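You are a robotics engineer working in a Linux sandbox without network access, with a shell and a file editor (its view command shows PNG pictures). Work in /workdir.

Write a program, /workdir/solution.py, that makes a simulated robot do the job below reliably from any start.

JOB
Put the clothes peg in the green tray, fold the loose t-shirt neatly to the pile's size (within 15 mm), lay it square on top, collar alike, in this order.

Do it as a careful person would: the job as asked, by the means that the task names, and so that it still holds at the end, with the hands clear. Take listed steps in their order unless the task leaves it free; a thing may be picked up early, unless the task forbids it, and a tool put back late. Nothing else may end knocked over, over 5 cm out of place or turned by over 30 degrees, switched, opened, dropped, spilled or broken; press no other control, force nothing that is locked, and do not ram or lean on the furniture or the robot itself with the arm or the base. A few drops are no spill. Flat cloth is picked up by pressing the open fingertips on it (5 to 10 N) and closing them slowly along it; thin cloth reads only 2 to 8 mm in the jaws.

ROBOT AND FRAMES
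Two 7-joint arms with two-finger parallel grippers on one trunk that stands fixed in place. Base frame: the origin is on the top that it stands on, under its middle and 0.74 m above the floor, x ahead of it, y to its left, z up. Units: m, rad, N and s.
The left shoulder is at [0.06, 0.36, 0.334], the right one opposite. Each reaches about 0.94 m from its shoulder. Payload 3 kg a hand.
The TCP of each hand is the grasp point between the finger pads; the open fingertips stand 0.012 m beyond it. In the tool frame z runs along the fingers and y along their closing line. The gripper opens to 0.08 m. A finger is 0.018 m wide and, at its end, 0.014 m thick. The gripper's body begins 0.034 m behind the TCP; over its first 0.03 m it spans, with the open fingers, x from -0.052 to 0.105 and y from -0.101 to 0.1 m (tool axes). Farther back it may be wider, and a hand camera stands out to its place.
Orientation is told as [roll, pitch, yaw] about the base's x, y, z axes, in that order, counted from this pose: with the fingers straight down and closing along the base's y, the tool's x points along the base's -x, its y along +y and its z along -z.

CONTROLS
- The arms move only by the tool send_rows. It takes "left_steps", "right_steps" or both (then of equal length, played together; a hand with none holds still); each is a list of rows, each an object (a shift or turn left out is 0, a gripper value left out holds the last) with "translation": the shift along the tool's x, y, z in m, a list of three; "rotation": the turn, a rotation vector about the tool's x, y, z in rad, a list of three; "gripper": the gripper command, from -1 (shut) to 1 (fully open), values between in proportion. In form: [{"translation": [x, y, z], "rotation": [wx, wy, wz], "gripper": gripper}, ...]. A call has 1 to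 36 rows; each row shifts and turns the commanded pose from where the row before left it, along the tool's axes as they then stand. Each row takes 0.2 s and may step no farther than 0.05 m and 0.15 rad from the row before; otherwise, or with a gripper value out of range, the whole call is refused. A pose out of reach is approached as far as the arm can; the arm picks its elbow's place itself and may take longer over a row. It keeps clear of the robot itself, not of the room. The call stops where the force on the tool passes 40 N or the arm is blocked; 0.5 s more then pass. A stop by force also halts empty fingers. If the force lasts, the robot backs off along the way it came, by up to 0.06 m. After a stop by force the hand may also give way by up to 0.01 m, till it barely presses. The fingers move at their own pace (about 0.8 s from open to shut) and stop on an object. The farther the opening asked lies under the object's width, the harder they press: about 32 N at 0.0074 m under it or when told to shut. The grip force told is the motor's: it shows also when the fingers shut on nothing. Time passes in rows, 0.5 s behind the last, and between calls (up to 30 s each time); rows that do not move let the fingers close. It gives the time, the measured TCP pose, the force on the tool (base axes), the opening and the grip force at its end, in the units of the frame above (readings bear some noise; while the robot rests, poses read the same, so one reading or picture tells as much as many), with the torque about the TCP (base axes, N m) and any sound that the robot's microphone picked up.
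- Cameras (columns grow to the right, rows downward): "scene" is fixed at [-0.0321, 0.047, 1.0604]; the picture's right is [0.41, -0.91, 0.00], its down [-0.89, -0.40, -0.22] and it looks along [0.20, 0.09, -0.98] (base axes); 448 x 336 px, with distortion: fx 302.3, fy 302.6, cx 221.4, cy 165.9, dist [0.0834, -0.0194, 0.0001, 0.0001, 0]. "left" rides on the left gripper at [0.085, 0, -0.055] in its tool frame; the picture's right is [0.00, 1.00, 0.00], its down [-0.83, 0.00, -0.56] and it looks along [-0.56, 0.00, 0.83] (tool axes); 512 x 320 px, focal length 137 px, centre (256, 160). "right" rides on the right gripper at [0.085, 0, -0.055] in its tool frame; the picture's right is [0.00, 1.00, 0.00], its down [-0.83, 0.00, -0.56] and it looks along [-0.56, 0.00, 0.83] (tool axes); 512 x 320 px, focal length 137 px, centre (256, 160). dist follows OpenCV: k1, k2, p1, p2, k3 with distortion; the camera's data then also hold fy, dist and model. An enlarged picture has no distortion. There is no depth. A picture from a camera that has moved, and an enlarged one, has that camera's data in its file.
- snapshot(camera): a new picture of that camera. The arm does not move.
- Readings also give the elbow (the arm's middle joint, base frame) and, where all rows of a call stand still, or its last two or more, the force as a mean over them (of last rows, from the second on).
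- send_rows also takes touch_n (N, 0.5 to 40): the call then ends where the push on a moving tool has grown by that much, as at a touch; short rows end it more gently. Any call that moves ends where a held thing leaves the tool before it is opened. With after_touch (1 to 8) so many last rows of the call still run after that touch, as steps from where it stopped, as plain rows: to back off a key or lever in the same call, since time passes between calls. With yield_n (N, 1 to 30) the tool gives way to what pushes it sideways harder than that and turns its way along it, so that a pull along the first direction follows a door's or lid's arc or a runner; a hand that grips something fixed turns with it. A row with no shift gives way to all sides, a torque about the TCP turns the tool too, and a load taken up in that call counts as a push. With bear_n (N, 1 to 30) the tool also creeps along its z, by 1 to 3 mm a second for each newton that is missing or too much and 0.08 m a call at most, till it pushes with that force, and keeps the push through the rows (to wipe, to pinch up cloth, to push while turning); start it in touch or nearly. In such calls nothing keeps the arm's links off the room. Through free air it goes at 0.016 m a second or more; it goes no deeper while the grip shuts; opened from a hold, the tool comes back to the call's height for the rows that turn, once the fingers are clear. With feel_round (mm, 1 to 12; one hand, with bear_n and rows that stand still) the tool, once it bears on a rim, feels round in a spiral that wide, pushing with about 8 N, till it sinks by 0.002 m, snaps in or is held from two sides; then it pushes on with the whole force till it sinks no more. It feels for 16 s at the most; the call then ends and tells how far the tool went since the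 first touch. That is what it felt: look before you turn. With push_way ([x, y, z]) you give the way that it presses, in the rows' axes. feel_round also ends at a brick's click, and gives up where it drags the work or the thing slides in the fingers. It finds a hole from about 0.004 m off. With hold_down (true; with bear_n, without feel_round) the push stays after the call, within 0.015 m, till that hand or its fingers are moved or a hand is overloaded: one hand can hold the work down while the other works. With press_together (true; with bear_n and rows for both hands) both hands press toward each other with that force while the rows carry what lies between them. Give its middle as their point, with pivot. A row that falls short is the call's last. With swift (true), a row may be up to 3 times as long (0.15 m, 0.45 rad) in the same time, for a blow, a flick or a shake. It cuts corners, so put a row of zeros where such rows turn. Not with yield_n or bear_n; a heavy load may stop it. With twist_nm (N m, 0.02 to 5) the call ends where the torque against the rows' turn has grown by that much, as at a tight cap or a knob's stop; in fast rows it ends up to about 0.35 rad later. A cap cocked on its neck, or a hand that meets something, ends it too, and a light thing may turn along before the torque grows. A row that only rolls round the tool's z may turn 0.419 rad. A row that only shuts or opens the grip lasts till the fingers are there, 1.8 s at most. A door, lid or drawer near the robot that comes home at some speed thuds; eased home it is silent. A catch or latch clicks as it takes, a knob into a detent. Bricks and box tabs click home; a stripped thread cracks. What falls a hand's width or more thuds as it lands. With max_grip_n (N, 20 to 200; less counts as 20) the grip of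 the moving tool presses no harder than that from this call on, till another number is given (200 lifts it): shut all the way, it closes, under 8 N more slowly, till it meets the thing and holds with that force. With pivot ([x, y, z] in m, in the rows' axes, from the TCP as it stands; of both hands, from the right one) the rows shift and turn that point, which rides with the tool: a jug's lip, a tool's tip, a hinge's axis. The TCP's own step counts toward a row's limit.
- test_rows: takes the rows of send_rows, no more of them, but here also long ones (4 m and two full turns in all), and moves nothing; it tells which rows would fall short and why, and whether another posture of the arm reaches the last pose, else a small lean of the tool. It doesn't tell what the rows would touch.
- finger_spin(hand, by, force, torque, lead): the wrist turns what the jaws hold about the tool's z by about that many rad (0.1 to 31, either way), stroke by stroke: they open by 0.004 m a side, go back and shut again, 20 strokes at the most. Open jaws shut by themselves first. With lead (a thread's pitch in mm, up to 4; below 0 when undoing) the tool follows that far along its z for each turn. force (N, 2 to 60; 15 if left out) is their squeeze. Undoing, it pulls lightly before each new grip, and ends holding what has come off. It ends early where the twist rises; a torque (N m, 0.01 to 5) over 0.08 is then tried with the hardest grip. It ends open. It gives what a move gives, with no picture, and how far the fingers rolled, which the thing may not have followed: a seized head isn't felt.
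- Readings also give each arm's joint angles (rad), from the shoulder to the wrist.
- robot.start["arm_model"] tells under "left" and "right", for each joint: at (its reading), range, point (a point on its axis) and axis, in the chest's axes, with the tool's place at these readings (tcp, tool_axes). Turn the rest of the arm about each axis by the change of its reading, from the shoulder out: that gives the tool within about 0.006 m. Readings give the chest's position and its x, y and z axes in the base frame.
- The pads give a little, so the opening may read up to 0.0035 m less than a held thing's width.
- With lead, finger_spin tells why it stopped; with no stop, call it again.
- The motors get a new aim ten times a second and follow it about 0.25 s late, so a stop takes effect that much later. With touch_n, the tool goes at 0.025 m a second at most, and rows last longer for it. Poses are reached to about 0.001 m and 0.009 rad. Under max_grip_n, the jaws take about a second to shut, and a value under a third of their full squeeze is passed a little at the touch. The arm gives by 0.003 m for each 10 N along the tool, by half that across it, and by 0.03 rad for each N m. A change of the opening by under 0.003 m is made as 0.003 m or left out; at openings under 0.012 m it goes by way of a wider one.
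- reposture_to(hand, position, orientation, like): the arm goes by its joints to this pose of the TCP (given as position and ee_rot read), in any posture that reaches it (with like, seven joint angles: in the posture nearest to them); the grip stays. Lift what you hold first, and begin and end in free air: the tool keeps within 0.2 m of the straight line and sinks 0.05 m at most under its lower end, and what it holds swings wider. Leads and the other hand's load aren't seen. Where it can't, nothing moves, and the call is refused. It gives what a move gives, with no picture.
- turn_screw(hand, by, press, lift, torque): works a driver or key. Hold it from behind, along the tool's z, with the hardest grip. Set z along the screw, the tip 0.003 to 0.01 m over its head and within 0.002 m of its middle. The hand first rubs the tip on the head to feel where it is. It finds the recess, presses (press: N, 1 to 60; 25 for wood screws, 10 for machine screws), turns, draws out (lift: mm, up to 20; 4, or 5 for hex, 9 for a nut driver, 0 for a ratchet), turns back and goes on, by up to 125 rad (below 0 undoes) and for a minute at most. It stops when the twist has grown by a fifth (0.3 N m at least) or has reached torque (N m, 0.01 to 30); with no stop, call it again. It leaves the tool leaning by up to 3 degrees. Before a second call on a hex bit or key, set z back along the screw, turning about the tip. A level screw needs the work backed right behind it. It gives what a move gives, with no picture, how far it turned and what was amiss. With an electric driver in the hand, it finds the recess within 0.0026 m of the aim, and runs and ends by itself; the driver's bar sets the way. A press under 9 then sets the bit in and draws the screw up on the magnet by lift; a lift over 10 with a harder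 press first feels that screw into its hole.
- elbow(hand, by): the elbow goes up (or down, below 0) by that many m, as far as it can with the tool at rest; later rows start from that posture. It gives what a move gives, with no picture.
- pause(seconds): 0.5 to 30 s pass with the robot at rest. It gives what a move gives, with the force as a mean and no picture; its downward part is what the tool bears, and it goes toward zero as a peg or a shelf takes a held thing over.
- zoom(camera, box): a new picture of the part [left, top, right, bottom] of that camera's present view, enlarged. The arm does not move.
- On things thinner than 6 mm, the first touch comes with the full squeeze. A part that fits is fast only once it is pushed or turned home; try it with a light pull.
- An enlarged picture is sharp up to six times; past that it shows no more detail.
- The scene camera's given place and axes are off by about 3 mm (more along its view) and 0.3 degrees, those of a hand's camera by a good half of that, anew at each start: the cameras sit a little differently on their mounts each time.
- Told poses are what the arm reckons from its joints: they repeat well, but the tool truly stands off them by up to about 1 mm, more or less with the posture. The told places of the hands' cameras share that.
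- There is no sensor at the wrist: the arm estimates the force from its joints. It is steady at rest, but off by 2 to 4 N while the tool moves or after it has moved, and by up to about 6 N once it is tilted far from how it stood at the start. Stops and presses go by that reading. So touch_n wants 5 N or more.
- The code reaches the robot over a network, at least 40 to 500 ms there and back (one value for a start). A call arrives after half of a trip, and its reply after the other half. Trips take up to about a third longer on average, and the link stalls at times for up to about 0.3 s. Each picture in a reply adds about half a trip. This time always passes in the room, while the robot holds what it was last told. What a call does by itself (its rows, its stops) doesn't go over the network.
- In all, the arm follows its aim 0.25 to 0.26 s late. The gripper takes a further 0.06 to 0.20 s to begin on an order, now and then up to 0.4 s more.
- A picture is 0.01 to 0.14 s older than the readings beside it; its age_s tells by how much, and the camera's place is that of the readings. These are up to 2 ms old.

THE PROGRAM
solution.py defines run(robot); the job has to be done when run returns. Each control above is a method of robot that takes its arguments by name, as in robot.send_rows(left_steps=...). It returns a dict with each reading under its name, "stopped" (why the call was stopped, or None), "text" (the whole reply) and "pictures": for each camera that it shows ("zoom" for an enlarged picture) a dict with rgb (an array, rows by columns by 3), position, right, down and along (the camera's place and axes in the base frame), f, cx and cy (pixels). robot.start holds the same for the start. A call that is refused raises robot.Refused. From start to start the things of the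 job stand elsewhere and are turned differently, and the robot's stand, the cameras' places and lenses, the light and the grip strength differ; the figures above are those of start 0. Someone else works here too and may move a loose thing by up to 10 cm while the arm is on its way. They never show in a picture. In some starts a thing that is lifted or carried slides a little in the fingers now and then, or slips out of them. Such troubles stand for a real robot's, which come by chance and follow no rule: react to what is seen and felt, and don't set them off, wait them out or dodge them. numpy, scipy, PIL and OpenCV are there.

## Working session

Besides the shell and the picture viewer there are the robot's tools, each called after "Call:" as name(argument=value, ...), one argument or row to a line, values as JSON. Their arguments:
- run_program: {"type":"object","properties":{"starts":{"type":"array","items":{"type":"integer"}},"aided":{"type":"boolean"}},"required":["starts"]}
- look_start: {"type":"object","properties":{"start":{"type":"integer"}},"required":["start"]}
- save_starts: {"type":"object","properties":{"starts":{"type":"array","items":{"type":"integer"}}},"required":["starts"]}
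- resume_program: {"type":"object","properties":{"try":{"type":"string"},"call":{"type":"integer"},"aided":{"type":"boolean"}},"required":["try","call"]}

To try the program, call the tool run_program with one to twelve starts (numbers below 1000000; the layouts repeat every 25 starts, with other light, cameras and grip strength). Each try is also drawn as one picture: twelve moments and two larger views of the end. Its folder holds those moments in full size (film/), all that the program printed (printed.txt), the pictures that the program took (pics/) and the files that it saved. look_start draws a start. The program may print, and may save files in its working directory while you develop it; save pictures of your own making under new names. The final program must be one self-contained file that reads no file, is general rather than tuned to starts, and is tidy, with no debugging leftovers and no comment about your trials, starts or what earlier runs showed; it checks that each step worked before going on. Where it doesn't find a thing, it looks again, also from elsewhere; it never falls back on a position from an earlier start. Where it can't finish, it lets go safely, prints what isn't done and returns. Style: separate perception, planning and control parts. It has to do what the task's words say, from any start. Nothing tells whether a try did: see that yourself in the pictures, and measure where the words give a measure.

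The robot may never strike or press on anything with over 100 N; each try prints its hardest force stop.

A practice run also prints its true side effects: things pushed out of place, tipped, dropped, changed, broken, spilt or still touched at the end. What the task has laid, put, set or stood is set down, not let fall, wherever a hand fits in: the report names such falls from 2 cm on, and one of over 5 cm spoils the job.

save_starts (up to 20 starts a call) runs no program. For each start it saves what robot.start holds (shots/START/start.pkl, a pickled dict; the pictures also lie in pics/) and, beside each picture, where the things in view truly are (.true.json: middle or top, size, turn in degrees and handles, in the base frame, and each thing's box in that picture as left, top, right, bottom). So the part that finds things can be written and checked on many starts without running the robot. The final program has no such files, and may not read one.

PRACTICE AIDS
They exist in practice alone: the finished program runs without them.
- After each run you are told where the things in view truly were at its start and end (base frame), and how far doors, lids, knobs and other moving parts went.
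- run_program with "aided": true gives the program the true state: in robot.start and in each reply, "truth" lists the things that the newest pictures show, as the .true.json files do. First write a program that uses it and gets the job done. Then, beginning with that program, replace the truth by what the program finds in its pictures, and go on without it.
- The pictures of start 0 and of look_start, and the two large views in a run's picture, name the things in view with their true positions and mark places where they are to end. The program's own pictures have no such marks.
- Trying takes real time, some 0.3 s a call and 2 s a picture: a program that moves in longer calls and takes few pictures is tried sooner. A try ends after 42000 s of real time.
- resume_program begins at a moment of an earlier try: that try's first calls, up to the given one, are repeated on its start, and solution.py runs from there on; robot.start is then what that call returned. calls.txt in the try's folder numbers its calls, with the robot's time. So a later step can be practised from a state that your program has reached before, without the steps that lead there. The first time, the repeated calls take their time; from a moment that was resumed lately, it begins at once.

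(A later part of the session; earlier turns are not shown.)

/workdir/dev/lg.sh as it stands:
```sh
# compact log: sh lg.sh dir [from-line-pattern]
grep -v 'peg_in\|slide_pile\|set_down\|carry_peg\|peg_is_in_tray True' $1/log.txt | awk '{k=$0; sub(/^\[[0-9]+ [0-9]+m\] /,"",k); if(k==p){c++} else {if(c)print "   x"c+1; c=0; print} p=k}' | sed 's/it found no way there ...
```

Call:
run_program(
  starts=[100,101,102,103,104,105,106,107,108,109,110,111],
  aided=true,
)

```text
start 100: the program ran to its end; ended at 814 s after 378 calls; force stops 0; side effects: stall pile was pushed out of place; stall tee is still touched; picture: runs/060_start100/film.png
truly, at the start (base frame, m): clothes peg middle [0.101, -0.012, 0.007], turned -30.0 degrees; green tray top [0.377, 0.42, 0.004], turned 111.0 degrees; orange t-shirt middle [0.269, 0.153, 0.022], its own corners (two of the hem, then the upper outer ends) [[0.32, 0.132, 0.003], [0.262, 0.152, 0.002], [0.292, 0.219, 0.001], [0.214, 0.043, 0.002]], the middle of its top edge [0.212, 0.163, 0.002], 22% lying open; folded orange t-shirt middle [0.539, 0.228, 0.031], turned 42.0 degrees; folded orange t-shirt middle [0.54, 0.243, 0.01], turned 39.0 degrees; green tray middle [0.377, 0.42, 0.014], turned 21.0 degrees; price sign middle [0.291, 0.657, 0.067], turned 45.0 degrees
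truly, at the end (base frame, m): clothes peg middle [0.375, 0.416, 0.011], turned 26.0 degrees; green tray top [0.377, 0.42, 0.004], turned 111.0 degrees; orange t-shirt middle [0.358, -0.136, 0.335], its own corners (two of the hem, then the upper outer ends) [[0.38, -0.138, 0.255], [0.583, -0.009, 0.426], [0.411, -0.071, 0.168], [0.292, -0.154, 0.267]], the middle of its top edge [0.287, -0.195, 0.21], 15% lying open
CRASH

start 101: the program ran to its end; ended at 818 s after 341 calls; force stops 0; side effects: none; picture: runs/060_start101/film.png
truly, at the start (base frame, m): clothes peg middle [0.279, 0.037, 0.007], turned 170.0 degrees; green tray top [0.538, -0.342, 0.004], turned 49.0 degrees; orange t-shirt middle [0.323, -0.285, 0.022], its own corners (two of the hem, then the upper outer ends) [[0.347, -0.335, 0.003], [0.318, -0.281, 0.002], [0.385, -0.252, 0.001], [0.208, -0.329, 0.002]], the middle of its top edge [0.288, -0.239, 0.002], 22% lying open; folded orange t-shirt middle [0.447, -0.589, 0.031], turned -27.0 degrees; green tray middle [0.538, -0.342, 0.014], turned -41.0 degrees; folded orange t-shirt middle [0.457, -0.58, 0.01], turned -30.0 degrees; price sign middle [0.798, -0.291, 0.067], turned -45.0 degrees
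truly, at the end (base frame, m): clothes peg middle [0.539, -0.344, 0.011], turned 138.0 degrees; green tray top [0.538, -0.342, 0.004], turned 49.0 degrees; orange t-shirt middle [0.354, -0.038, 0.008], its own corners (two of the hem, then the upper outer ends) [[0.134, 0.063, 0.008], [0.338, 0.154, 0.024], [0.583, -0.04, 0.005], [0.254, -0.204, 0.01]], the middle of its top edge [0.457, -0.201, 0.007], 72% lying open
Not done ['fold the t-shirt neatly and lay it on the pile'] the arms found no free way
Not done: put the pile back in its place.

start 102: the program ran to its end; ended at 780 s after 425 calls; force stops 0; side effects: none; picture: runs/060_start102/film.png
truly, at the start (base frame, m): clothes peg middle [0.127, 0.128, 0.007], turned 110.0 degrees; green tray top [0.515, 0.532, 0.004], turned 102.0 degrees; orange t-shirt middle [0.304, 0.225, 0.022], its own corners (two of the hem, then the upper outer ends) [[0.357, 0.241, 0.003], [0.3, 0.219, 0.002], [0.28, 0.29, 0.001], [0.333, 0.105, 0.001]], the middle of its top edge [0.254, 0.196, 0.002], 22% lying open; folded orange t-shirt middle [0.592, 0.246, 0.031], turned 46.0 degrees; folded orange t-shirt middle [0.589, 0.258, 0.01], turned 44.0 degrees; green tray middle [0.515, 0.532, 0.014], turned 12.0 degrees; price sign middle [0.362, 0.727, 0.067], turned 45.0 degrees
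truly, at the end (base frame, m): clothes peg middle [0.516, 0.533, 0.011], turned -166.0 degrees; green tray top [0.515, 0.532, 0.004], turned 102.0 degrees; orange t-shirt middle [0.609, 0.232, 0.054], its own corners (two of the hem, then the upper outer ends) [[0.545, 0.276, 0.047], [0.58, 0.313, 0.05], [0.636, 0.236, 0.051], [0.518, 0.238, 0.05]], the middle of its top edge [0.541, 0.332, 0.043], 30% lying open; folded orange t-shirt middle [0.597, 0.239, 0.031], turned 44.0 degrees; folded orange t-shirt middle [0.596, 0.249, 0.01], turned 41.0 degrees
Not done ['fold the t-shirt neatly and lay it on the pile'] the arms found no free way

start 103: the program ran to its end; ended at 850 s after 395 calls; force stops 1, the hardest at 51 N; side effects: stall pile was pushed out of place; picture: runs/060_start103/film.png
truly, at the start (base frame, m): clothes peg middle [0.148, -0.014, 0.007], turned -112.0 degrees; green tray top [0.335, 0.396, 0.004], turned 141.0 degrees; orange t-shirt middle [0.225, 0.105, 0.022], its own corners (two of the hem, then the upper outer ends) [[0.276, 0.127, 0.003], [0.221, 0.099, 0.002], [0.193, 0.168, 0.001], [0.266, -0.011, 0.002]], the middle of its top edge [0.178, 0.071, 0.002], 22% lying open; green tray middle [0.335, 0.396, 0.014], turned 51.0 degrees; folded orange t-shirt middle [0.569, 0.266, 0.031], turned 36.0 degrees; price sign middle [0.291, 0.657, 0.067], turned 45.0 degrees; folded orange t-shirt middle [0.573, 0.283, 0.01], turned 33.0 degrees
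truly, at the end (base frame, m): clothes peg middle [0.336, 0.404, 0.011], turned -130.0 degrees; green tray top [0.338, 0.407, 0.004], turned 141.0 degrees; orange t-shirt middle [0.398, 0.044, 0.005], its own corners (two of the hem, then the upper outer ends) [[0.318, -0.158, 0.028], [0.322, 0.103, 0.018], [0.656, 0.122, 0.005], [0.177, 0.111, 0.001]], the middle of its top edge [0.414, 0.211, 0.002], 67% lying open; folded orange t-shirt middle [0.63, 0.308, 0.031], turned 34.0 degrees; folded orange t-shirt middle [0.63, 0.318, 0.01], turned 32.0 degrees
CRASH

start 104: the program ran to its end; ended at 840 s after 409 calls; force stops 0; side effects: stall tee is still touched; picture: runs/060_start104/film.png
truly, at the start (base frame, m): clothes peg middle [0.284, -0.054, 0.007], turned -136.0 degrees; green tray top [0.638, -0.353, 0.004], turned 19.0 degrees; orange t-shirt middle [0.289, -0.348, 0.022], its own corners (two of the hem, then the upper outer ends) [[0.312, -0.398, 0.003], [0.283, -0.344, 0.002], [0.351, -0.315, 0.001], [0.173, -0.391, 0.002]], the middle of its top edge [0.254, -0.302, 0.002], 22% lying open; folded orange t-shirt middle [0.495, -0.619, 0.031], turned -49.0 degrees; folded orange t-shirt middle [0.51, -0.621, 0.01], turned -51.0 degrees; green tray middle [0.638, -0.353, 0.014], turned -71.0 degrees
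truly, at the end (base frame, m): clothes peg middle [0.641, -0.356, 0.011], turned 76.0 degrees; green tray top [0.638, -0.353, 0.004], turned 19.0 degrees; orange t-shirt middle [0.385, 0.016, 0.01], its own corners (two of the hem, then the upper outer ends) [[0.633, -0.071, 0.007], [0.362, -0.046, 0.002], [0.258, 0.107, 0.001], [0.333, -0.186, 0.003]], the middle of its top edge [0.246, -0.01, 0.013], 50% lying open; green tray middle [0.638, -0.353, 0.014], turned -71.0 degrees; price sign middle [0.833, -0.326, 0.067], turned -45.0 degrees
CRASH

start 105: the program ran to its end; ended at 648 s after 343 calls; force stops 0; side effects: none; picture: runs/060_start105/film.png
truly, at the start (base frame, m): clothes peg middle [0.226, -0.018, 0.007], turned -17.0 degrees; green tray top [0.161, 0.589, 0.004], turned -179.0 degrees; orange t-shirt middle [0.403, 0.226, 0.022], its own corners (two of the hem, then the upper outer ends) [[0.437, 0.27, 0.003], [0.402, 0.219, 0.002], [0.346, 0.267, 0.001], [0.494, 0.143, 0.002]], the middle of its top edge [0.378, 0.174, 0.002], 22% lying open; folded orange t-shirt middle [0.473, 0.506, 0.031], turned 91.0 degrees; folded orange t-shirt middle [0.462, 0.514, 0.01], turned 88.0 degrees; green tray middle [0.161, 0.589, 0.014], turned 91.0 degrees
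truly, at the end (base frame, m): clothes peg middle [0.159, 0.589, 0.011], turned 57.0 degrees; green tray top [0.161, 0.589, 0.004], turned -179.0 degrees; orange t-shirt middle [0.464, 0.499, 0.053], its own corners (two of the hem, then the upper outer ends) [[0.388, 0.456, 0.05], [0.387, 0.526, 0.05], [0.487, 0.57, 0.048], [0.408, 0.425, 0.054]], the middle of its top edge [0.347, 0.517, 0.043], 30% lying open; folded orange t-shirt middle [0.446, 0.501, 0.031], turned 90.0 degrees

start 106: the program ran to its end; ended at 804 s after 376 calls; force stops 2, the hardest at 40 N; side effects: stall pile was pushed out of place; stall tee is still touched; picture: runs/060_start106/film.png
truly, at the start (base frame, m): clothes peg middle [0.134, -0.011, 0.007], turned -15.0 degrees; green tray top [0.353, 0.462, 0.004], turned 121.0 degrees; orange t-shirt middle [0.265, 0.078, 0.022], its own corners (two of the hem, then the upper outer ends) [[0.32, 0.083, 0.003], [0.259, 0.074, 0.002], [0.255, 0.147, 0.001], [0.268, -0.045, 0.002]], the middle of its top edge [0.21, 0.06, 0.002], 22% lying open; green tray middle [0.353, 0.462, 0.014], turned 31.0 degrees; price sign middle [0.291, 0.657, 0.067], turned 45.0 degrees; folded orange t-shirt middle [0.467, 0.229, 0.031], turned 48.0 degrees; folded orange t-shirt middle [0.462, 0.242, 0.01], turned 46.0 degrees
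truly, at the end (base frame, m): clothes peg middle [0.354, 0.462, 0.011], turned 5.0 degrees; green tray top [0.353, 0.462, 0.004], turned 121.0 degrees; orange t-shirt middle [0.374, 0.142, 0.005], its own corners (two of the hem, then the upper outer ends) [[0.311, -0.113, 0.009], [0.11, 0.116, 0.017], [0.322, 0.329, 0.001], [0.578, 0.108, 0.018]], the middle of its top edge [0.518, 0.266, 0.002], 93% lying open; green tray middle [0.353, 0.462, 0.014], turned 31.0 degrees
CRASH

start 107: the program ran to its end; ended at 949 s after 379 calls; force stops 1, the hardest at 40 N; side effects: stall tee is still touched; picture: runs/060_start107/film.png
truly, at the start (base frame, m): clothes peg middle [0.126, 0.016, 0.007], turned 80.0 degrees; green tray top [0.338, 0.506, 0.004], turned 132.0 degrees; orange t-shirt middle [0.339, 0.224, 0.022], its own corners (two of the hem, then the upper outer ends) [[0.395, 0.221, 0.003], [0.333, 0.221, 0.002], [0.34, 0.294, 0.001], [0.323, 0.102, 0.002]], the middle of its top edge [0.282, 0.215, 0.002], 22% lying open; folded orange t-shirt middle [0.67, 0.357, 0.031], turned 39.0 degrees; green tray middle [0.338, 0.506, 0.014], turned 42.0 degrees; folded orange t-shirt middle [0.674, 0.374, 0.01], turned 37.0 degrees; price sign middle [0.362, 0.727, 0.067], turned 45.0 degrees
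truly, at the end (base frame, m): clothes peg middle [0.34, 0.51, 0.011], turned -112.0 degrees; green tray top [0.338, 0.507, 0.004], turned 132.0 degrees; orange t-shirt middle [0.372, 0.115, 0.005], its own corners (two of the hem, then the upper outer ends) [[0.388, -0.131, 0.017], [0.156, 0.047, 0.009], [0.308, 0.297, 0.001], [0.531, 0.093, 0.001]], the middle of its top edge [0.487, 0.275, 0.002], 87% lying open
CRASH

start 108: the program ran to its end; ended at 741 s after 346 calls; force stops 1, the hardest at 40 N; side effects: none; picture: runs/060_start108/film.png
truly, at the start (base frame, m): clothes peg middle [0.093, 0.199, 0.007], turned -95.0 degrees; green tray top [0.373, 0.457, 0.004], turned 166.0 degrees; orange t-shirt middle [0.373, 0.206, 0.022], its own corners (two of the hem, then the upper outer ends) [[0.427, 0.22, 0.003], [0.368, 0.201, 0.002], [0.352, 0.273, 0.001], [0.394, 0.085, 0.001]], the middle of its top edge [0.321, 0.18, 0.002], 22% lying open; green tray middle [0.373, 0.457, 0.014], turned 76.0 degrees; price sign middle [0.362, 0.727, 0.067], turned 45.0 degrees; folded orange t-shirt middle [0.656, 0.36, 0.031], turned 60.0 degrees; folded orange t-shirt middle [0.646, 0.369, 0.01], turned 58.0 degrees
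truly, at the end (base frame, m): clothes peg middle [0.373, 0.462, 0.011], turned -97.0 degrees; green tray top [0.373, 0.457, 0.004], turned 166.0 degrees; orange t-shirt middle [0.646, 0.364, 0.054], its own corners (two of the hem, then the upper outer ends) [[0.572, 0.393, 0.049], [0.592, 0.422, 0.056], [0.666, 0.397, 0.05], [0.607, 0.339, 0.05]], the middle of its top edge [0.545, 0.427, 0.043], 29% lying open; folded orange t-shirt middle [0.641, 0.367, 0.031], turned 60.0 degrees; folded orange t-shirt middle [0.63, 0.371, 0.01], turned 57.0 degrees

start 109: the program ran to its end; ended at 861 s after 378 calls; force stops 0; side effects: stall tee is still touched; picture: runs/060_start109/film.png
truly, at the start (base frame, m): clothes peg middle [0.12, -0.003, 0.007], turned -87.0 degrees; green tray top [0.407, 0.563, 0.004], turned 157.0 degrees; orange t-shirt middle [0.361, 0.198, 0.022], its own corners (two of the hem, then the upper outer ends) [[0.414, 0.215, 0.003], [0.356, 0.192, 0.002], [0.335, 0.263, 0.001], [0.391, 0.078, 0.001]], the middle of its top edge [0.311, 0.168, 0.002], 22% lying open; green tray middle [0.407, 0.563, 0.014], turned 67.0 degrees; price sign middle [0.362, 0.727, 0.067], turned 45.0 degrees; folded orange t-shirt middle [0.6, 0.351, 0.031], turned 57.0 degrees; folded orange t-shirt middle [0.59, 0.36, 0.01], turned 54.0 degrees
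truly, at the end (base frame, m): clothes peg middle [0.407, 0.563, 0.011], turned 69.0 degrees; green tray top [0.407, 0.563, 0.004], turned 157.0 degrees; orange t-shirt middle [0.366, 0.134, 0.004], its own corners (two of the hem, then the upper outer ends) [[0.349, -0.141, 0.006], [0.097, 0.061, 0.01], [0.272, 0.304, 0.001], [0.568, 0.115, 0.006]], the middle of its top edge [0.488, 0.289, 0.002], 94% lying open; green tray middle [0.407, 0.563, 0.014], turned 67.0 degrees; folded orange t-shirt middle [0.64, 0.359, 0.01], turned 54.0 degrees; folded orange t-shirt middle [0.654, 0.35, 0.031], turned 57.0 degrees; price sign middle [0.362, 0.727, 0.067], turned 45.0 degrees
CRASH

start 110: the program ran to its end; ended at 1032 s after 421 calls; force stops 0; side effects: stall pile was pushed out of place; stall pile was pushed out of place; stall tee is still touched; picture: runs/060_start110/film.png
truly, at the start (base frame, m): clothes peg middle [0.134, 0.109, 0.007], turned -106.0 degrees; green tray top [0.366, 0.447, 0.004], turned 153.0 degrees; orange t-shirt middle [0.401, 0.164, 0.022], its own corners (two of the hem, then the upper outer ends) [[0.454, 0.179, 0.003], [0.396, 0.159, 0.002], [0.378, 0.23, 0.001], [0.426, 0.043, 0.002]], the middle of its top edge [0.35, 0.136, 0.002], 22% lying open; green tray middle [0.366, 0.447, 0.014], turned 63.0 degrees; price sign middle [0.362, 0.727, 0.067], turned 45.0 degrees; folded orange t-shirt middle [0.655, 0.346, 0.031], turned 35.0 degrees; folded orange t-shirt middle [0.659, 0.362, 0.01], turned 32.0 degrees
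truly, at the end (base frame, m): clothes peg middle [0.363, 0.443, 0.011], turned 64.0 degrees; green tray top [0.366, 0.447, 0.004], turned 153.0 degrees; orange t-shirt middle [0.4, 0.102, 0.007], its own corners (two of the hem, then the upper outer ends) [[0.38, -0.159, 0.011], [0.214, -0.032, 0.011], [0.397, 0.218, 0.013], [0.565, 0.146, 0.012]], the middle of its top edge [0.495, 0.279, 0.002], 71% lying open; green tray middle [0.366, 0.447, 0.014], turned 63.0 degrees; folded orange t-shirt middle [0.651, 0.332, 0.031], turned 142.0 degrees; folded orange t-shirt middle [0.625, 0.369, 0.01], turned 124.0 degrees
CRASH

start 111: the program ran to its end; ended at 864 s after 386 calls; force stops 1, the hardest at 40 N; side effects: none; picture: runs/060_start111/film.png
truly, at the start (base frame, m): clothes peg middle [0.094, -0.028, 0.007], turned -164.0 degrees; green tray top [0.405, 0.494, 0.004], turned 115.0 degrees; orange t-shirt middle [0.356, 0.217, 0.022], its own corners (two of the hem, then the upper outer ends) [[0.411, 0.22, 0.003], [0.35, 0.213, 0.002], [0.348, 0.286, 0.001], [0.355, 0.094, 0.002]], the middle of its top edge [0.3, 0.201, 0.002], 22% lying open; folded orange t-shirt middle [0.581, 0.274, 0.031], turned 41.0 degrees; green tray middle [0.405, 0.494, 0.014], turned 25.0 degrees; folded orange t-shirt middle [0.583, 0.289, 0.01], turned 39.0 degrees; price sign middle [0.362, 0.727, 0.067], turned 45.0 degrees
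truly, at the end (base frame, m): clothes peg middle [0.405, 0.494, 0.011], turned -142.0 degrees; green tray top [0.405, 0.494, 0.004], turned 115.0 degrees; orange t-shirt middle [0.572, 0.283, 0.055], its own corners (two of the hem, then the upper outer ends) [[0.5, 0.326, 0.05], [0.565, 0.373, 0.05], [0.592, 0.356, 0.05], [0.525, 0.255, 0.052]], the middle of its top edge [0.493, 0.368, 0.044], 30% lying open; folded orange t-shirt middle [0.564, 0.296, 0.01], turned 39.0 degrees; green tray middle [0.405, 0.494, 0.014], turned 25.0 degrees
CRASH
```

```bash
cd /workdir/runs; for s in 100 101 102 103 104 105 106 107 108 109 110 111; do echo "== $s"; grep -a "^\[" 060_start$s/log.txt | grep -a "fault\|! \|lay_flat\|> hang\|> spread\|> lay_by\|> take_off\|< return_pile\|GAVE\|flat?" | sed 's/^\[\([0-9]*\) \([0-9]*\)m\]/\2m/; s/> hang_and_spread.*/H/; s/> spread_by.*/S/; s/> lay_by_hem.*/L/; s/flat? False.*/u/; s/flat? True.*/FLAT/; s/< lay_flat.*//; s/< //; s/_fault//' | sed 's/^[0-9]*m \([HSLu]\)$/\1/' | tr '\n' ' ' | cut -c1-700; echo; tail -n 2 060_start$s/log.txt | head -1 | cut -c1-80; done
```

```text
== 100
H L 22m FLAT 22m  31m strip 0.004 34m ! fold_and_stack a fold could not be made H 36m ! hang_and_spread what was carried did not get to its place H H S L L 77m FLAT 77m  83m strip 0.012 89m package 0.013 89m ! fold_and_stack the t-shirt was not folded across neatly H 

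TimeoutError
== 101
H 12m ! hang_and_spread what was carried did not get to its place H S L 47m FLAT 47m  58m strip 0.005 63m package 0.023 63m ! fold_and_stack the t-shirt was not folded across neatly H H S L 98m ! lay_flat the arms found no free way 98m GAVE UP the arms found no free way 98m ! return_pile the arms found no free way 98m ! return_pile the arms found no free way 

[315 98m] > set_down  [ 0.36  -0.081]
== 102
H 5m ! hang_and_spread what was carried did not get to its place H H H L L L 64m FLAT 64m  71m strip 0.012 73m package 0.010 78m stack 0.021 81m return_pile True 81m > take_off_pile  84m ! take_off_pile what was carried did not get to its place 85m GAVE UP the arms found no free way 85m return_pile True 

[408 85m] < return_pile True
== 103
H L u L u S L 48m FLAT 48m  60m strip 0.009 65m package 0.005 73m stack 0.016 76m return_pile True 76m > take_off_pile  H H 

TimeoutError
== 104
H S L 30m FLAT 30m  35m strip 0.005 41m package 0.009 49m stack 0.015 57m return_pile True 57m > take_off_pile  H S L 83m FLAT 83m  89m strip 0.011 93m ! fold_and_stack a fold could not be made H 

TimeoutError
== 105
H S 16m ! spread_by what was carried did not get to its place L 26m FLAT 26m  36m strip 0.008 42m package 0.006 50m stack 0.015 66m return_pile True 67m return_pile True 

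[340 67m] < return_pile True
== 106
1m ! carry_peg the fingers got no hold of the peg H H H S L 58m FLAT 58m  64m strip 0.012 69m package 0.014 69m ! fold_and_stack the t-shirt was not folded across neatly H H S L L u L 

TimeoutError
== 107
H L u L 31m FLAT 31m  39m strip 0.010 46m package 0.008 55m stack 0.022 61m return_pile True 61m > take_off_pile  H H L 93m ! lay_by_hem the fingers did not get down to the shirt L L 

TimeoutError
== 108
1m ! carry_peg there is no room for the arms to make a move 2m ! carry_peg the fingers got no hold of the peg H H S L L u L 56m FLAT 56m  63m strip 0.009 68m package 0.005 72m stack 0.007 77m return_pile True 77m return_pile True 

[345 77m] < return_pile True
== 109
1m ! carry_peg there is no room for the arms to make a move H L L L L 42m FLAT 42m  50m strip 0.006 55m package 0.013 55m ! fold_and_stack the t-shirt was not folded across neatly H 60m ! hang_and_spread what was carried did not get to its place H H H S L 100m FLAT 100m  

TimeoutError
== 110
H S L 31m FLAT 31m  39m strip 0.007 46m package 0.006 48m ! see_pile the pile was not found again 48m ! drag_pile the pile was not found again 48m ! fold_and_stack the pile was not found again H H S L L u L 97m FLAT 97m  

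TimeoutError
== 111
H 11m ! hang_and_spread there is no room for the arms to make a move H H H S L 73m FLAT 73m  80m strip 0.005 88m package 0.005 93m stack 0.011 

TimeoutError
```

```bash
cd /workdir; ls; wc -l src/*; ls runs | tail -20; cat dev/fl.sh; cat dev/sv.py; cat dev/hooks.py
```

```text
__pycache__
dev
old
pics
runs
shots
solution.py
src
start0
   106 src/10_geom.py
   231 src/20_see.py
   179 src/30_cloth.py
   348 src/40_arm.py
   621 src/50_plan.py
   264 src/60_control.py
   368 src/70_job.py
  2117 total
052_start65
053_start59
054_start59
055_start59
056_start59
057_start59
058_start59
059_start59
060_start100
060_start101
060_start102
060_start103
060_start104
060_start105
060_start106
060_start107
060_start108
060_start109
060_start110
060_start111
grep 'shape\|truth\|shut\|final\|STOP\|!\|fault\|Error' /workdir/runs/$1/log.txt | sed 's/Shape(Box([^)]*))//; s/\] *\[/][/g; s/  */ /g' | cut -c1-260
from lib import *
T=[]; z=float(os.environ.get('Z',0.046)); step=0.001
for a in sys.argv[1:]:
    r,s,*k=a.split(':'); d=glob.glob(f'/workdir/runs/{r}_start{s}')+glob.glob(f'/workdir/runs/{r}_start{s}_*')
    LL=[x for x in looks_of(d[0]) if x[0]['stage']=='stack']
    for L,f in ([LL[int(i)] for i in k[0].split(',')] if k else LL):
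        p=loadpic(f); pile=room_of(L).pile; v=TopView(p,around(pile.centre,0.32,pile.angle),z,step)
        im=np.ascontiguousarray(np.clip(v.tint*190,0,255).astype('u1')[::-1,::-1,::-1]); px=lambda q:(int((0.16-q[1])/step),int((0.16-q[0])/step))
        tp=Box(**L['true_pile']) if L.get('true_pile') else pile
        cv2.polylines(im,[np.array([px(q) for q in pile.local(Box(tp.centre,tp.angle,(0.229,0.189)).corners())])],True,(0,0,0),1)
        t=L['truth']
        if t:
            for q,col in zip(t['own_corners']+[t['neck']]+t['corners'],[(255,0,0)]*2+[(0,160,0)]*2+[(255,0,255)]+[(0,0,0)]*4): cv2.circle(im,px(pile.local(np.array(q[:2]))),3,col,-1)
        cv2.drawMarker(im,px(pile.local(np.array(p['position'][:2]))),(255,255,0),0,10)
        cv2.putText(im,f"{r}:{s}:{L['n']} h{p['position'][2]:.2f}",(2,12),0,0.45,(0,0,0),1); T.append(im[:320,:320])
W=min(int(os.environ.get('W',4)),len(T)); T+=[T[0]*0]*(-len(T)%W)
cv2.imwrite('/tmp/t.png',np.vstack([np.hstack(T[i:i+W]) for i in range(0,len(T),W)]))


# ---- dev hooks
import os, sys, time, pickle, traceback, copy
CAP=100; LOG=open('log.txt','w'); CALLS=open('calllog.txt','w'); T0=time.time(); STATE={'n':0,'truth':None,'looks':[]}
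np.set_printoptions(precision=3,suppress=True,linewidth=200)
def startno(): return int(os.getcwd().split('start')[-1].split('_')[0])
def log(*a):
    for f in (LOG,CALLS): print(f"[{STATE['n']} {(time.time()-T0)/60:.0f}m]",*a,file=f,flush=True)
def truth_of(r,name):
    return [t for t in (r.get('truth') or []) if isinstance(t,dict) and t.get('name')==name]
class LogRobot:
    def __init__(s,r): s.r=r; s.start=r.start; s.Refused=r.Refused; s.t=time.process_time()
    def __getattr__(s,name):
        def call(**k):
            if time.time()-T0>60*CAP: raise TimeoutError
            t=time.time(); cpu=time.process_time()-s.t
            try: r=getattr(s.r,name)(**k)
            except s.r.Refused as e:
                log(f'{name} REFUSED {str(e)[:200]}'); s.t=time.process_time(); raise
            STATE['n']+=1; s.t=time.process_time(); n=len(k.get('left_steps') or k.get('right_steps') or [])
            w=lambda *a:print(*a,file=CALLS,flush=True)
            w(f'#{STATE["n"]} {name} {k.get("hand") or k.get("camera") or n} cpu {cpu:.1f} real {time.time()-t:.1f}s t={r.get("time_s")}')
            if r.get('stopped'): log('STOPPED',name,r['stopped'])
            if 'left_position' in r:
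                for h in HANDS:
                    if h==k.get('hand') or h+'_steps' in k: w(f'    {h} p={r.get(h+"_position")} rot={r.get(h+"_ee_rot")} F={r.get(h+"_force")} w={r.get(h+"_gripper_width")} g={r.get(h+"_grasp_force")} J={r[h+"_joint angles"]}')
            extra=[l for l in r['text'].split('\n') if l and not l.startswith(('left_','right_','time_s','chest','left joints','right joints','taken','stops so far')) and 'times; it has' not in l]
            if extra: w('    TEXT',' | '.join(extra)[:400])
            if len(truth_of(r,'folded orange t-shirt'))==2: STATE['both']=sorted(truth_of(r,'folded orange t-shirt'),key=lambda c:c['centre'][2])
            for c in sorted(truth_of(r,'folded orange t-shirt'),key=lambda c:c['centre'][2])[-1:]:
                if c['centre'][2]>0.02: STATE['tp']=c
            for c in truth_of(r,'orange t-shirt')[:1]:
                STATE['truth']=c
                if name=='zoom': w('    TRUTH',c)
            return r
        return call
def brief(x):
    if isinstance(x,Box): return f'Box({x.centre},{math.degrees(x.angle):.0f},{x.size})'
    if isinstance(x,Cloth): return f'Cloth({x.centre},area {x.size:.3f},print {x.shows_print},whole {x.whole})'
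    if isinstance(x,Shape): return f'Shape({brief(x.frame)})'
    if isinstance(x,np.ndarray) and x.size>8: return ''
    if isinstance(x,Corner): return f'Corner({x.point},{x.angle:.1f})'
    if isinstance(x,(list,tuple)): return '('+','.join(map(brief,x[:4]))+')'
    if isinstance(x,dict) or callable(x) or isinstance(x,(Job,Hands,Room)) or hasattr(x,'__next__'): return ''
    if isinstance(x,Move): return 'Move'
    return f'{x:.3f}' if isinstance(x,float) else str(x)
def traced(f,enter=True):
    def g(*a,**k):
        if enter: log('>',f.__name__,*map(brief,a))
        try: r=f(*a,**k)
        except Trouble as e: log('!',f.__name__,e); raise
        if r is not None or not enter: log('<',f.__name__,brief(r))
        return r
    return g
for _n in 'carry_peg drag_pile hang_and_spread spread_by lay_by_hem fold_and_stack take_off_pile return_pile'.split(): setattr(Job,_n,traced(getattr(Job,_n)))
for _n in 'see_pile peg_is_in_tray peg_in lay_flat'.split(): setattr(Job,_n,traced(getattr(Job,_n),False))
_way=Sliding.way; _ns=Sliding.next_stroke
def _w(s,*a): r=_way(s,*a); STATE['way']=r; STATE['ways']+=1; return r
def _nxt(s):
    STATE['ways']=0; t=time.process_time()
    try: r=_ns(s)
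    except NoRoom: log('NO WAY',STATE['ways'],s.place(s.room.pile),s.place(s.goal)); raise
    log('way',STATE['ways'],'%.1fs'%(time.process_time()-t),list(r[1]),(s.places[STATE['way']]*[1000,1000,57.3]).round().astype(int).tolist()); return r
Sliding.way=_w; Sliding.next_stroke=_nxt
Hands.set_down=traced(Hands.set_down); Workplace.rehearsed=traced(Workplace.rehearsed,False)
for _n in 'parking_place strip_fault package_fault stack_fault'.split(): globals()[_n]=traced(globals()[_n],False)
_find_cloth=find_cloth
def find_cloth(picture,spot,room,z=0.004):
    c=_find_cloth(picture,spot,room,z); job=STATE['job']
    STATE['looks'].append(dict(n=STATE['n'],spot=spot,z=z,truth=STATE['truth'],boxes={k:vars(getattr(room,k)).copy() for k in ('table','pile','pile_home','tray')},others=[vars(b) for b in room.others],work_spot=job.work_spot,stage=sys._getframe(2).f_code.co_name))
    pickle.dump(STATE['looks'],open('looks.pkl','wb')); log('cloth',brief(c),'hem',c and brief(c.hem()))
    return c
_flat=lies_flat
def lies_flat(s,t):
    r=_flat(s,t); log('flat?',r,brief(s),'neck',np.array(s.neck()),'sides',np.array([[sd*s.edge(sd,*p).mean() for p in ((0.03,0.1),(0.1,0.2),(0.27,0.34))] for sd in (1,-1)]).ravel()); return r
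_route=ArmPlanner.route; _choose=ArmPlanner.choose
def why(s,joints,route):
    sp=s.rehearse(joints,{h:cut(p[None],steps_needed(route.values(),0.07,0.35)) for h,p in route.items()})[0]
    names=['wall','foot','pole','obase','base','low','under','limit']
    for t,n in zip(s.room.things(),['pile','tray']+['sign']*9): names+=[n]*(1+(t.height>0.08))
    names=[h[0]+'.'+n for h in [h for h in joints if h not in route]+list(route) if h in route for n in names+['reach']]+['arms']
    at=np.cumsum(steps_needed(route.values(),0.07,0.35))
    return ' '.join(f'{names[i]}@{np.searchsorted(at,sp[:,i].argmin())+1}/{len(at)}:{sp[:,i].min():.3f}' for i in np.argsort(sp.min(0))[:2] if sp[:,i].min()<0.008)
def _r(s,joints,*a,**k):
    r=_route(s,joints,*a,**k); STATE.setdefault('sp',[]).append(round(r[1],3))
    if r[1]<0.008: print('    route',sys._getframe(1).f_code.co_name,why(s,joints,r[0]),file=CALLS)
    return r
def _c(s,*a,**k):
    STATE['sp']=[]
    try: r=_choose(s,*a,**k)
    except Trouble: log('choose FAILED',STATE['sp']); raise
    log('choose',STATE['sp'][-6:],len(STATE['sp']),{h:(p[1,:2].round(3).tolist(),p[-2,:2].round(3).tolist()) for h,p in r[1].items()}); return r
ArmPlanner.route=_r; ArmPlanner.choose=_c
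_shut=Hands.shut
def _s(s,hands,*a):
    r=_shut(s,hands,*a); log('shut',{h:f'{s.opening(h)*1e4:.0f}/{s.force(h)[2]:.0f}N' for h in hands}); return r
Hands.shut=_s
def restore(job,path,n):
    L=[l for l in pickle.load(open(path+'/looks.pkl','rb')) if l['n']<=n][-1]; b={k:Box(**v) for k,v in L['boxes'].items()}
    room=job.planner.room=Room(b['table'],b['pile_home'],b['tray'],[Box(**v) for v in L['others']]); room.pile=b['pile']
    job.work_spot=L['work_spot']; job.shirt_spot=L['spot']; STATE['n']=n; STATE['looks'].append(L)
def run(robot):
    if 'arm_model' not in robot.start: robot.start['arm_model']=pickle.load(open(f'/workdir/shots/{startno()%25}/start.pkl','rb'))['arm_model']
    robot=LogRobot(robot); job=STATE['job']=Job(robot)
    try: experiment(job)
    except (Trouble,robot.Refused) as e: log('GAVE UP',e); print('Not done',job.undone,e)
    except Exception: log(traceback.format_exc()); print('CRASH'); return
    job.finish(); log('END')
def experiment(job): job.do()
_move=Hands.move
def _m(s,paths,slack,**k):
    try: return _move(s,paths,slack,**k)
    except NoRoom:
        P={h:np.array([s.pose(h),*p]) for h,p in paths.items()}; c=steps_needed(P.values(),0.07,0.35)
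        sp=s.planner.rehearse(s.joints(),{h:cut(p[None],c) for h,p in P.items()})[0]; log('NOROOM',sp.min(0),sp.argmin(0),P); raise
Hands.move=_m
_transit=ArmPlanner.transit
def _t(s,joints,goals,barred,least):
    r=_transit(s,joints,goals,barred,least)
    if r is None:
        log('TRANSIT',least,{h:s.arms[h].pose_at(q) for h,q in joints.items()},{h:s.arms[h].pose_at(q) for h,q in goals.items()},len(barred)); pickle.dump((joints,goals),open('transit.pkl','wb'))
    return r
ArmPlanner.transit=_t
def measure(shape,tag):
    n=shape.neck(); mm=lambda a:(np.array(a)*1000).round().astype(int)
    log(tag,brief(shape),'neck',mm(n),'ends',mm(shape.end(-1,-0.07,0.07)[::2]),mm(shape.end(1,-0.07,0.07)[::2]),'edges',mm(shape.edge(1,0.02,n[0]-0.04)),mm(shape.edge(-1,0.02,n[0]-0.04)))
    t=STATE['truth']
    if t: log('  truth',mm(shape.frame.local(np.array(t['own_corners']+[t['neck']])[:,:2])).tolist(),'rect',mm(shape.frame.local(np.array(t['corners'])[:,:2])).tolist(),t['top_z'],t['lies_open'])
def on_pile(job,pile):
    pic=job.hands.look(pile.centre,0.18); t=STATE['truth']; mm=lambda a:(np.array(a)*1000).round().astype(int)
    if t: log('  final',mm(pile.local(np.array(t['own_corners']+[t['neck']])[:,:2])).tolist(),'rect',mm(pile.local(np.array(t['corners'])[:,:2])).tolist(),t['top_z'],t['lies_open'])
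_see=Job.fold
def _ss(s,*a):
    r=_see(s,*a)
    try: measure(r,'shape')
    except Exception as e: log('measure',e)
    return r
Job.fold=_ss
_sf=stack_fault
def true_pile(pile):
    c=STATE.get('tp')
    return Box(c['centre'][:2],pile.angle+wrap(math.radians(c['yaw'])-pile.angle,math.pi/2),(0.229,0.189),0.042) if c else pile
def tr(pile,tag=''):
    if not STATE['truth']: return
    t=STATE['truth']; mm=lambda a:(np.array(a)*1000).round().astype(int).tolist(); loc=lambda P:mm(np.c_[pile.local(np.array(P)[:,:2]),np.array(P)[:,2]])
    log('  truth',tag,'bodies',[(mm(pile.local(c['centre'][:2])),round(math.degrees(wrap(math.radians(c['yaw'])-pile.angle,math.pi/2)),1)) for c in STATE.get('both',[])],'pts',loc(t['own_corners']+[t['neck']]),t['top_z'],t['lies_open'])
def stack_fault(pic,pile):
    tr(pile)
    t=STATE['truth']; tp=true_pile(pile); mm=lambda a:(np.array(a)*1000).round().astype(int); STATE['looks'].append({**STATE['looks'][-1],'n':STATE['n'],'truth':t,'stage':'stack','spot':pile.centre,'z':0.056,'true_pile':vars(tp).copy(),'boxes':{**STATE['looks'][-1]['boxes'],'pile':vars(pile).copy()}}); pickle.dump(STATE['looks'],open('looks.pkl','wb'))
    if t: log('  final',mm(tp.local(np.array(t['own_corners']+[t['neck']])[:,:2])).tolist(),'z',mm(t['neck'][2]),'rect',mm(tp.local(np.array(t['corners'])[:,:2])).tolist(),t['top_z'],t['lies_open'],'pile err',mm(tp.local(pile.centre)),round(math.degrees(pile.angle-tp.angle),1))
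    return _sf(pic,pile)
def peek(job,hand,spot,offset,z,yaw,r=0.08):
    p=pose(np.array(spot)+offset,z,yaw); job.hands.rise(); job.hands.go_to({OTHER[hand]:job.planner.park(OTHER[hand],np.array(spot)),hand:job.planner.arms[hand].posture(p)})
    return job.hands.picture(hand,np.array(spot),r)
def use_true_room(job):
    sys.path.insert(0,'/workdir/dev'); from truthroom import truth_room
    r=truth_room(startno()); a=heading(r['along'])
    table=Box(r['along']*(r['s0']+r['s1'])/2+r['back']*(r['front_t']+r['back_t']+0.015)/2,a,(r['s1']-r['s0'],r['back_t']+0.015-r['front_t']))
    job.planner.room=Room(table,Box(r['pile']['centre'][:2],math.radians(r['pile']['yaw']+90),(0.229,0.189),0.042),Box(r['tray']['centre'][:2],math.radians(r['tray']['yaw']),(0.13,0.10),0.028),[Box(r['sign'],a,(0.21,0.117),0.134)])
    job.work_spot=job.shirt_spot=np.array(r['heap']['centre'][:2])
```

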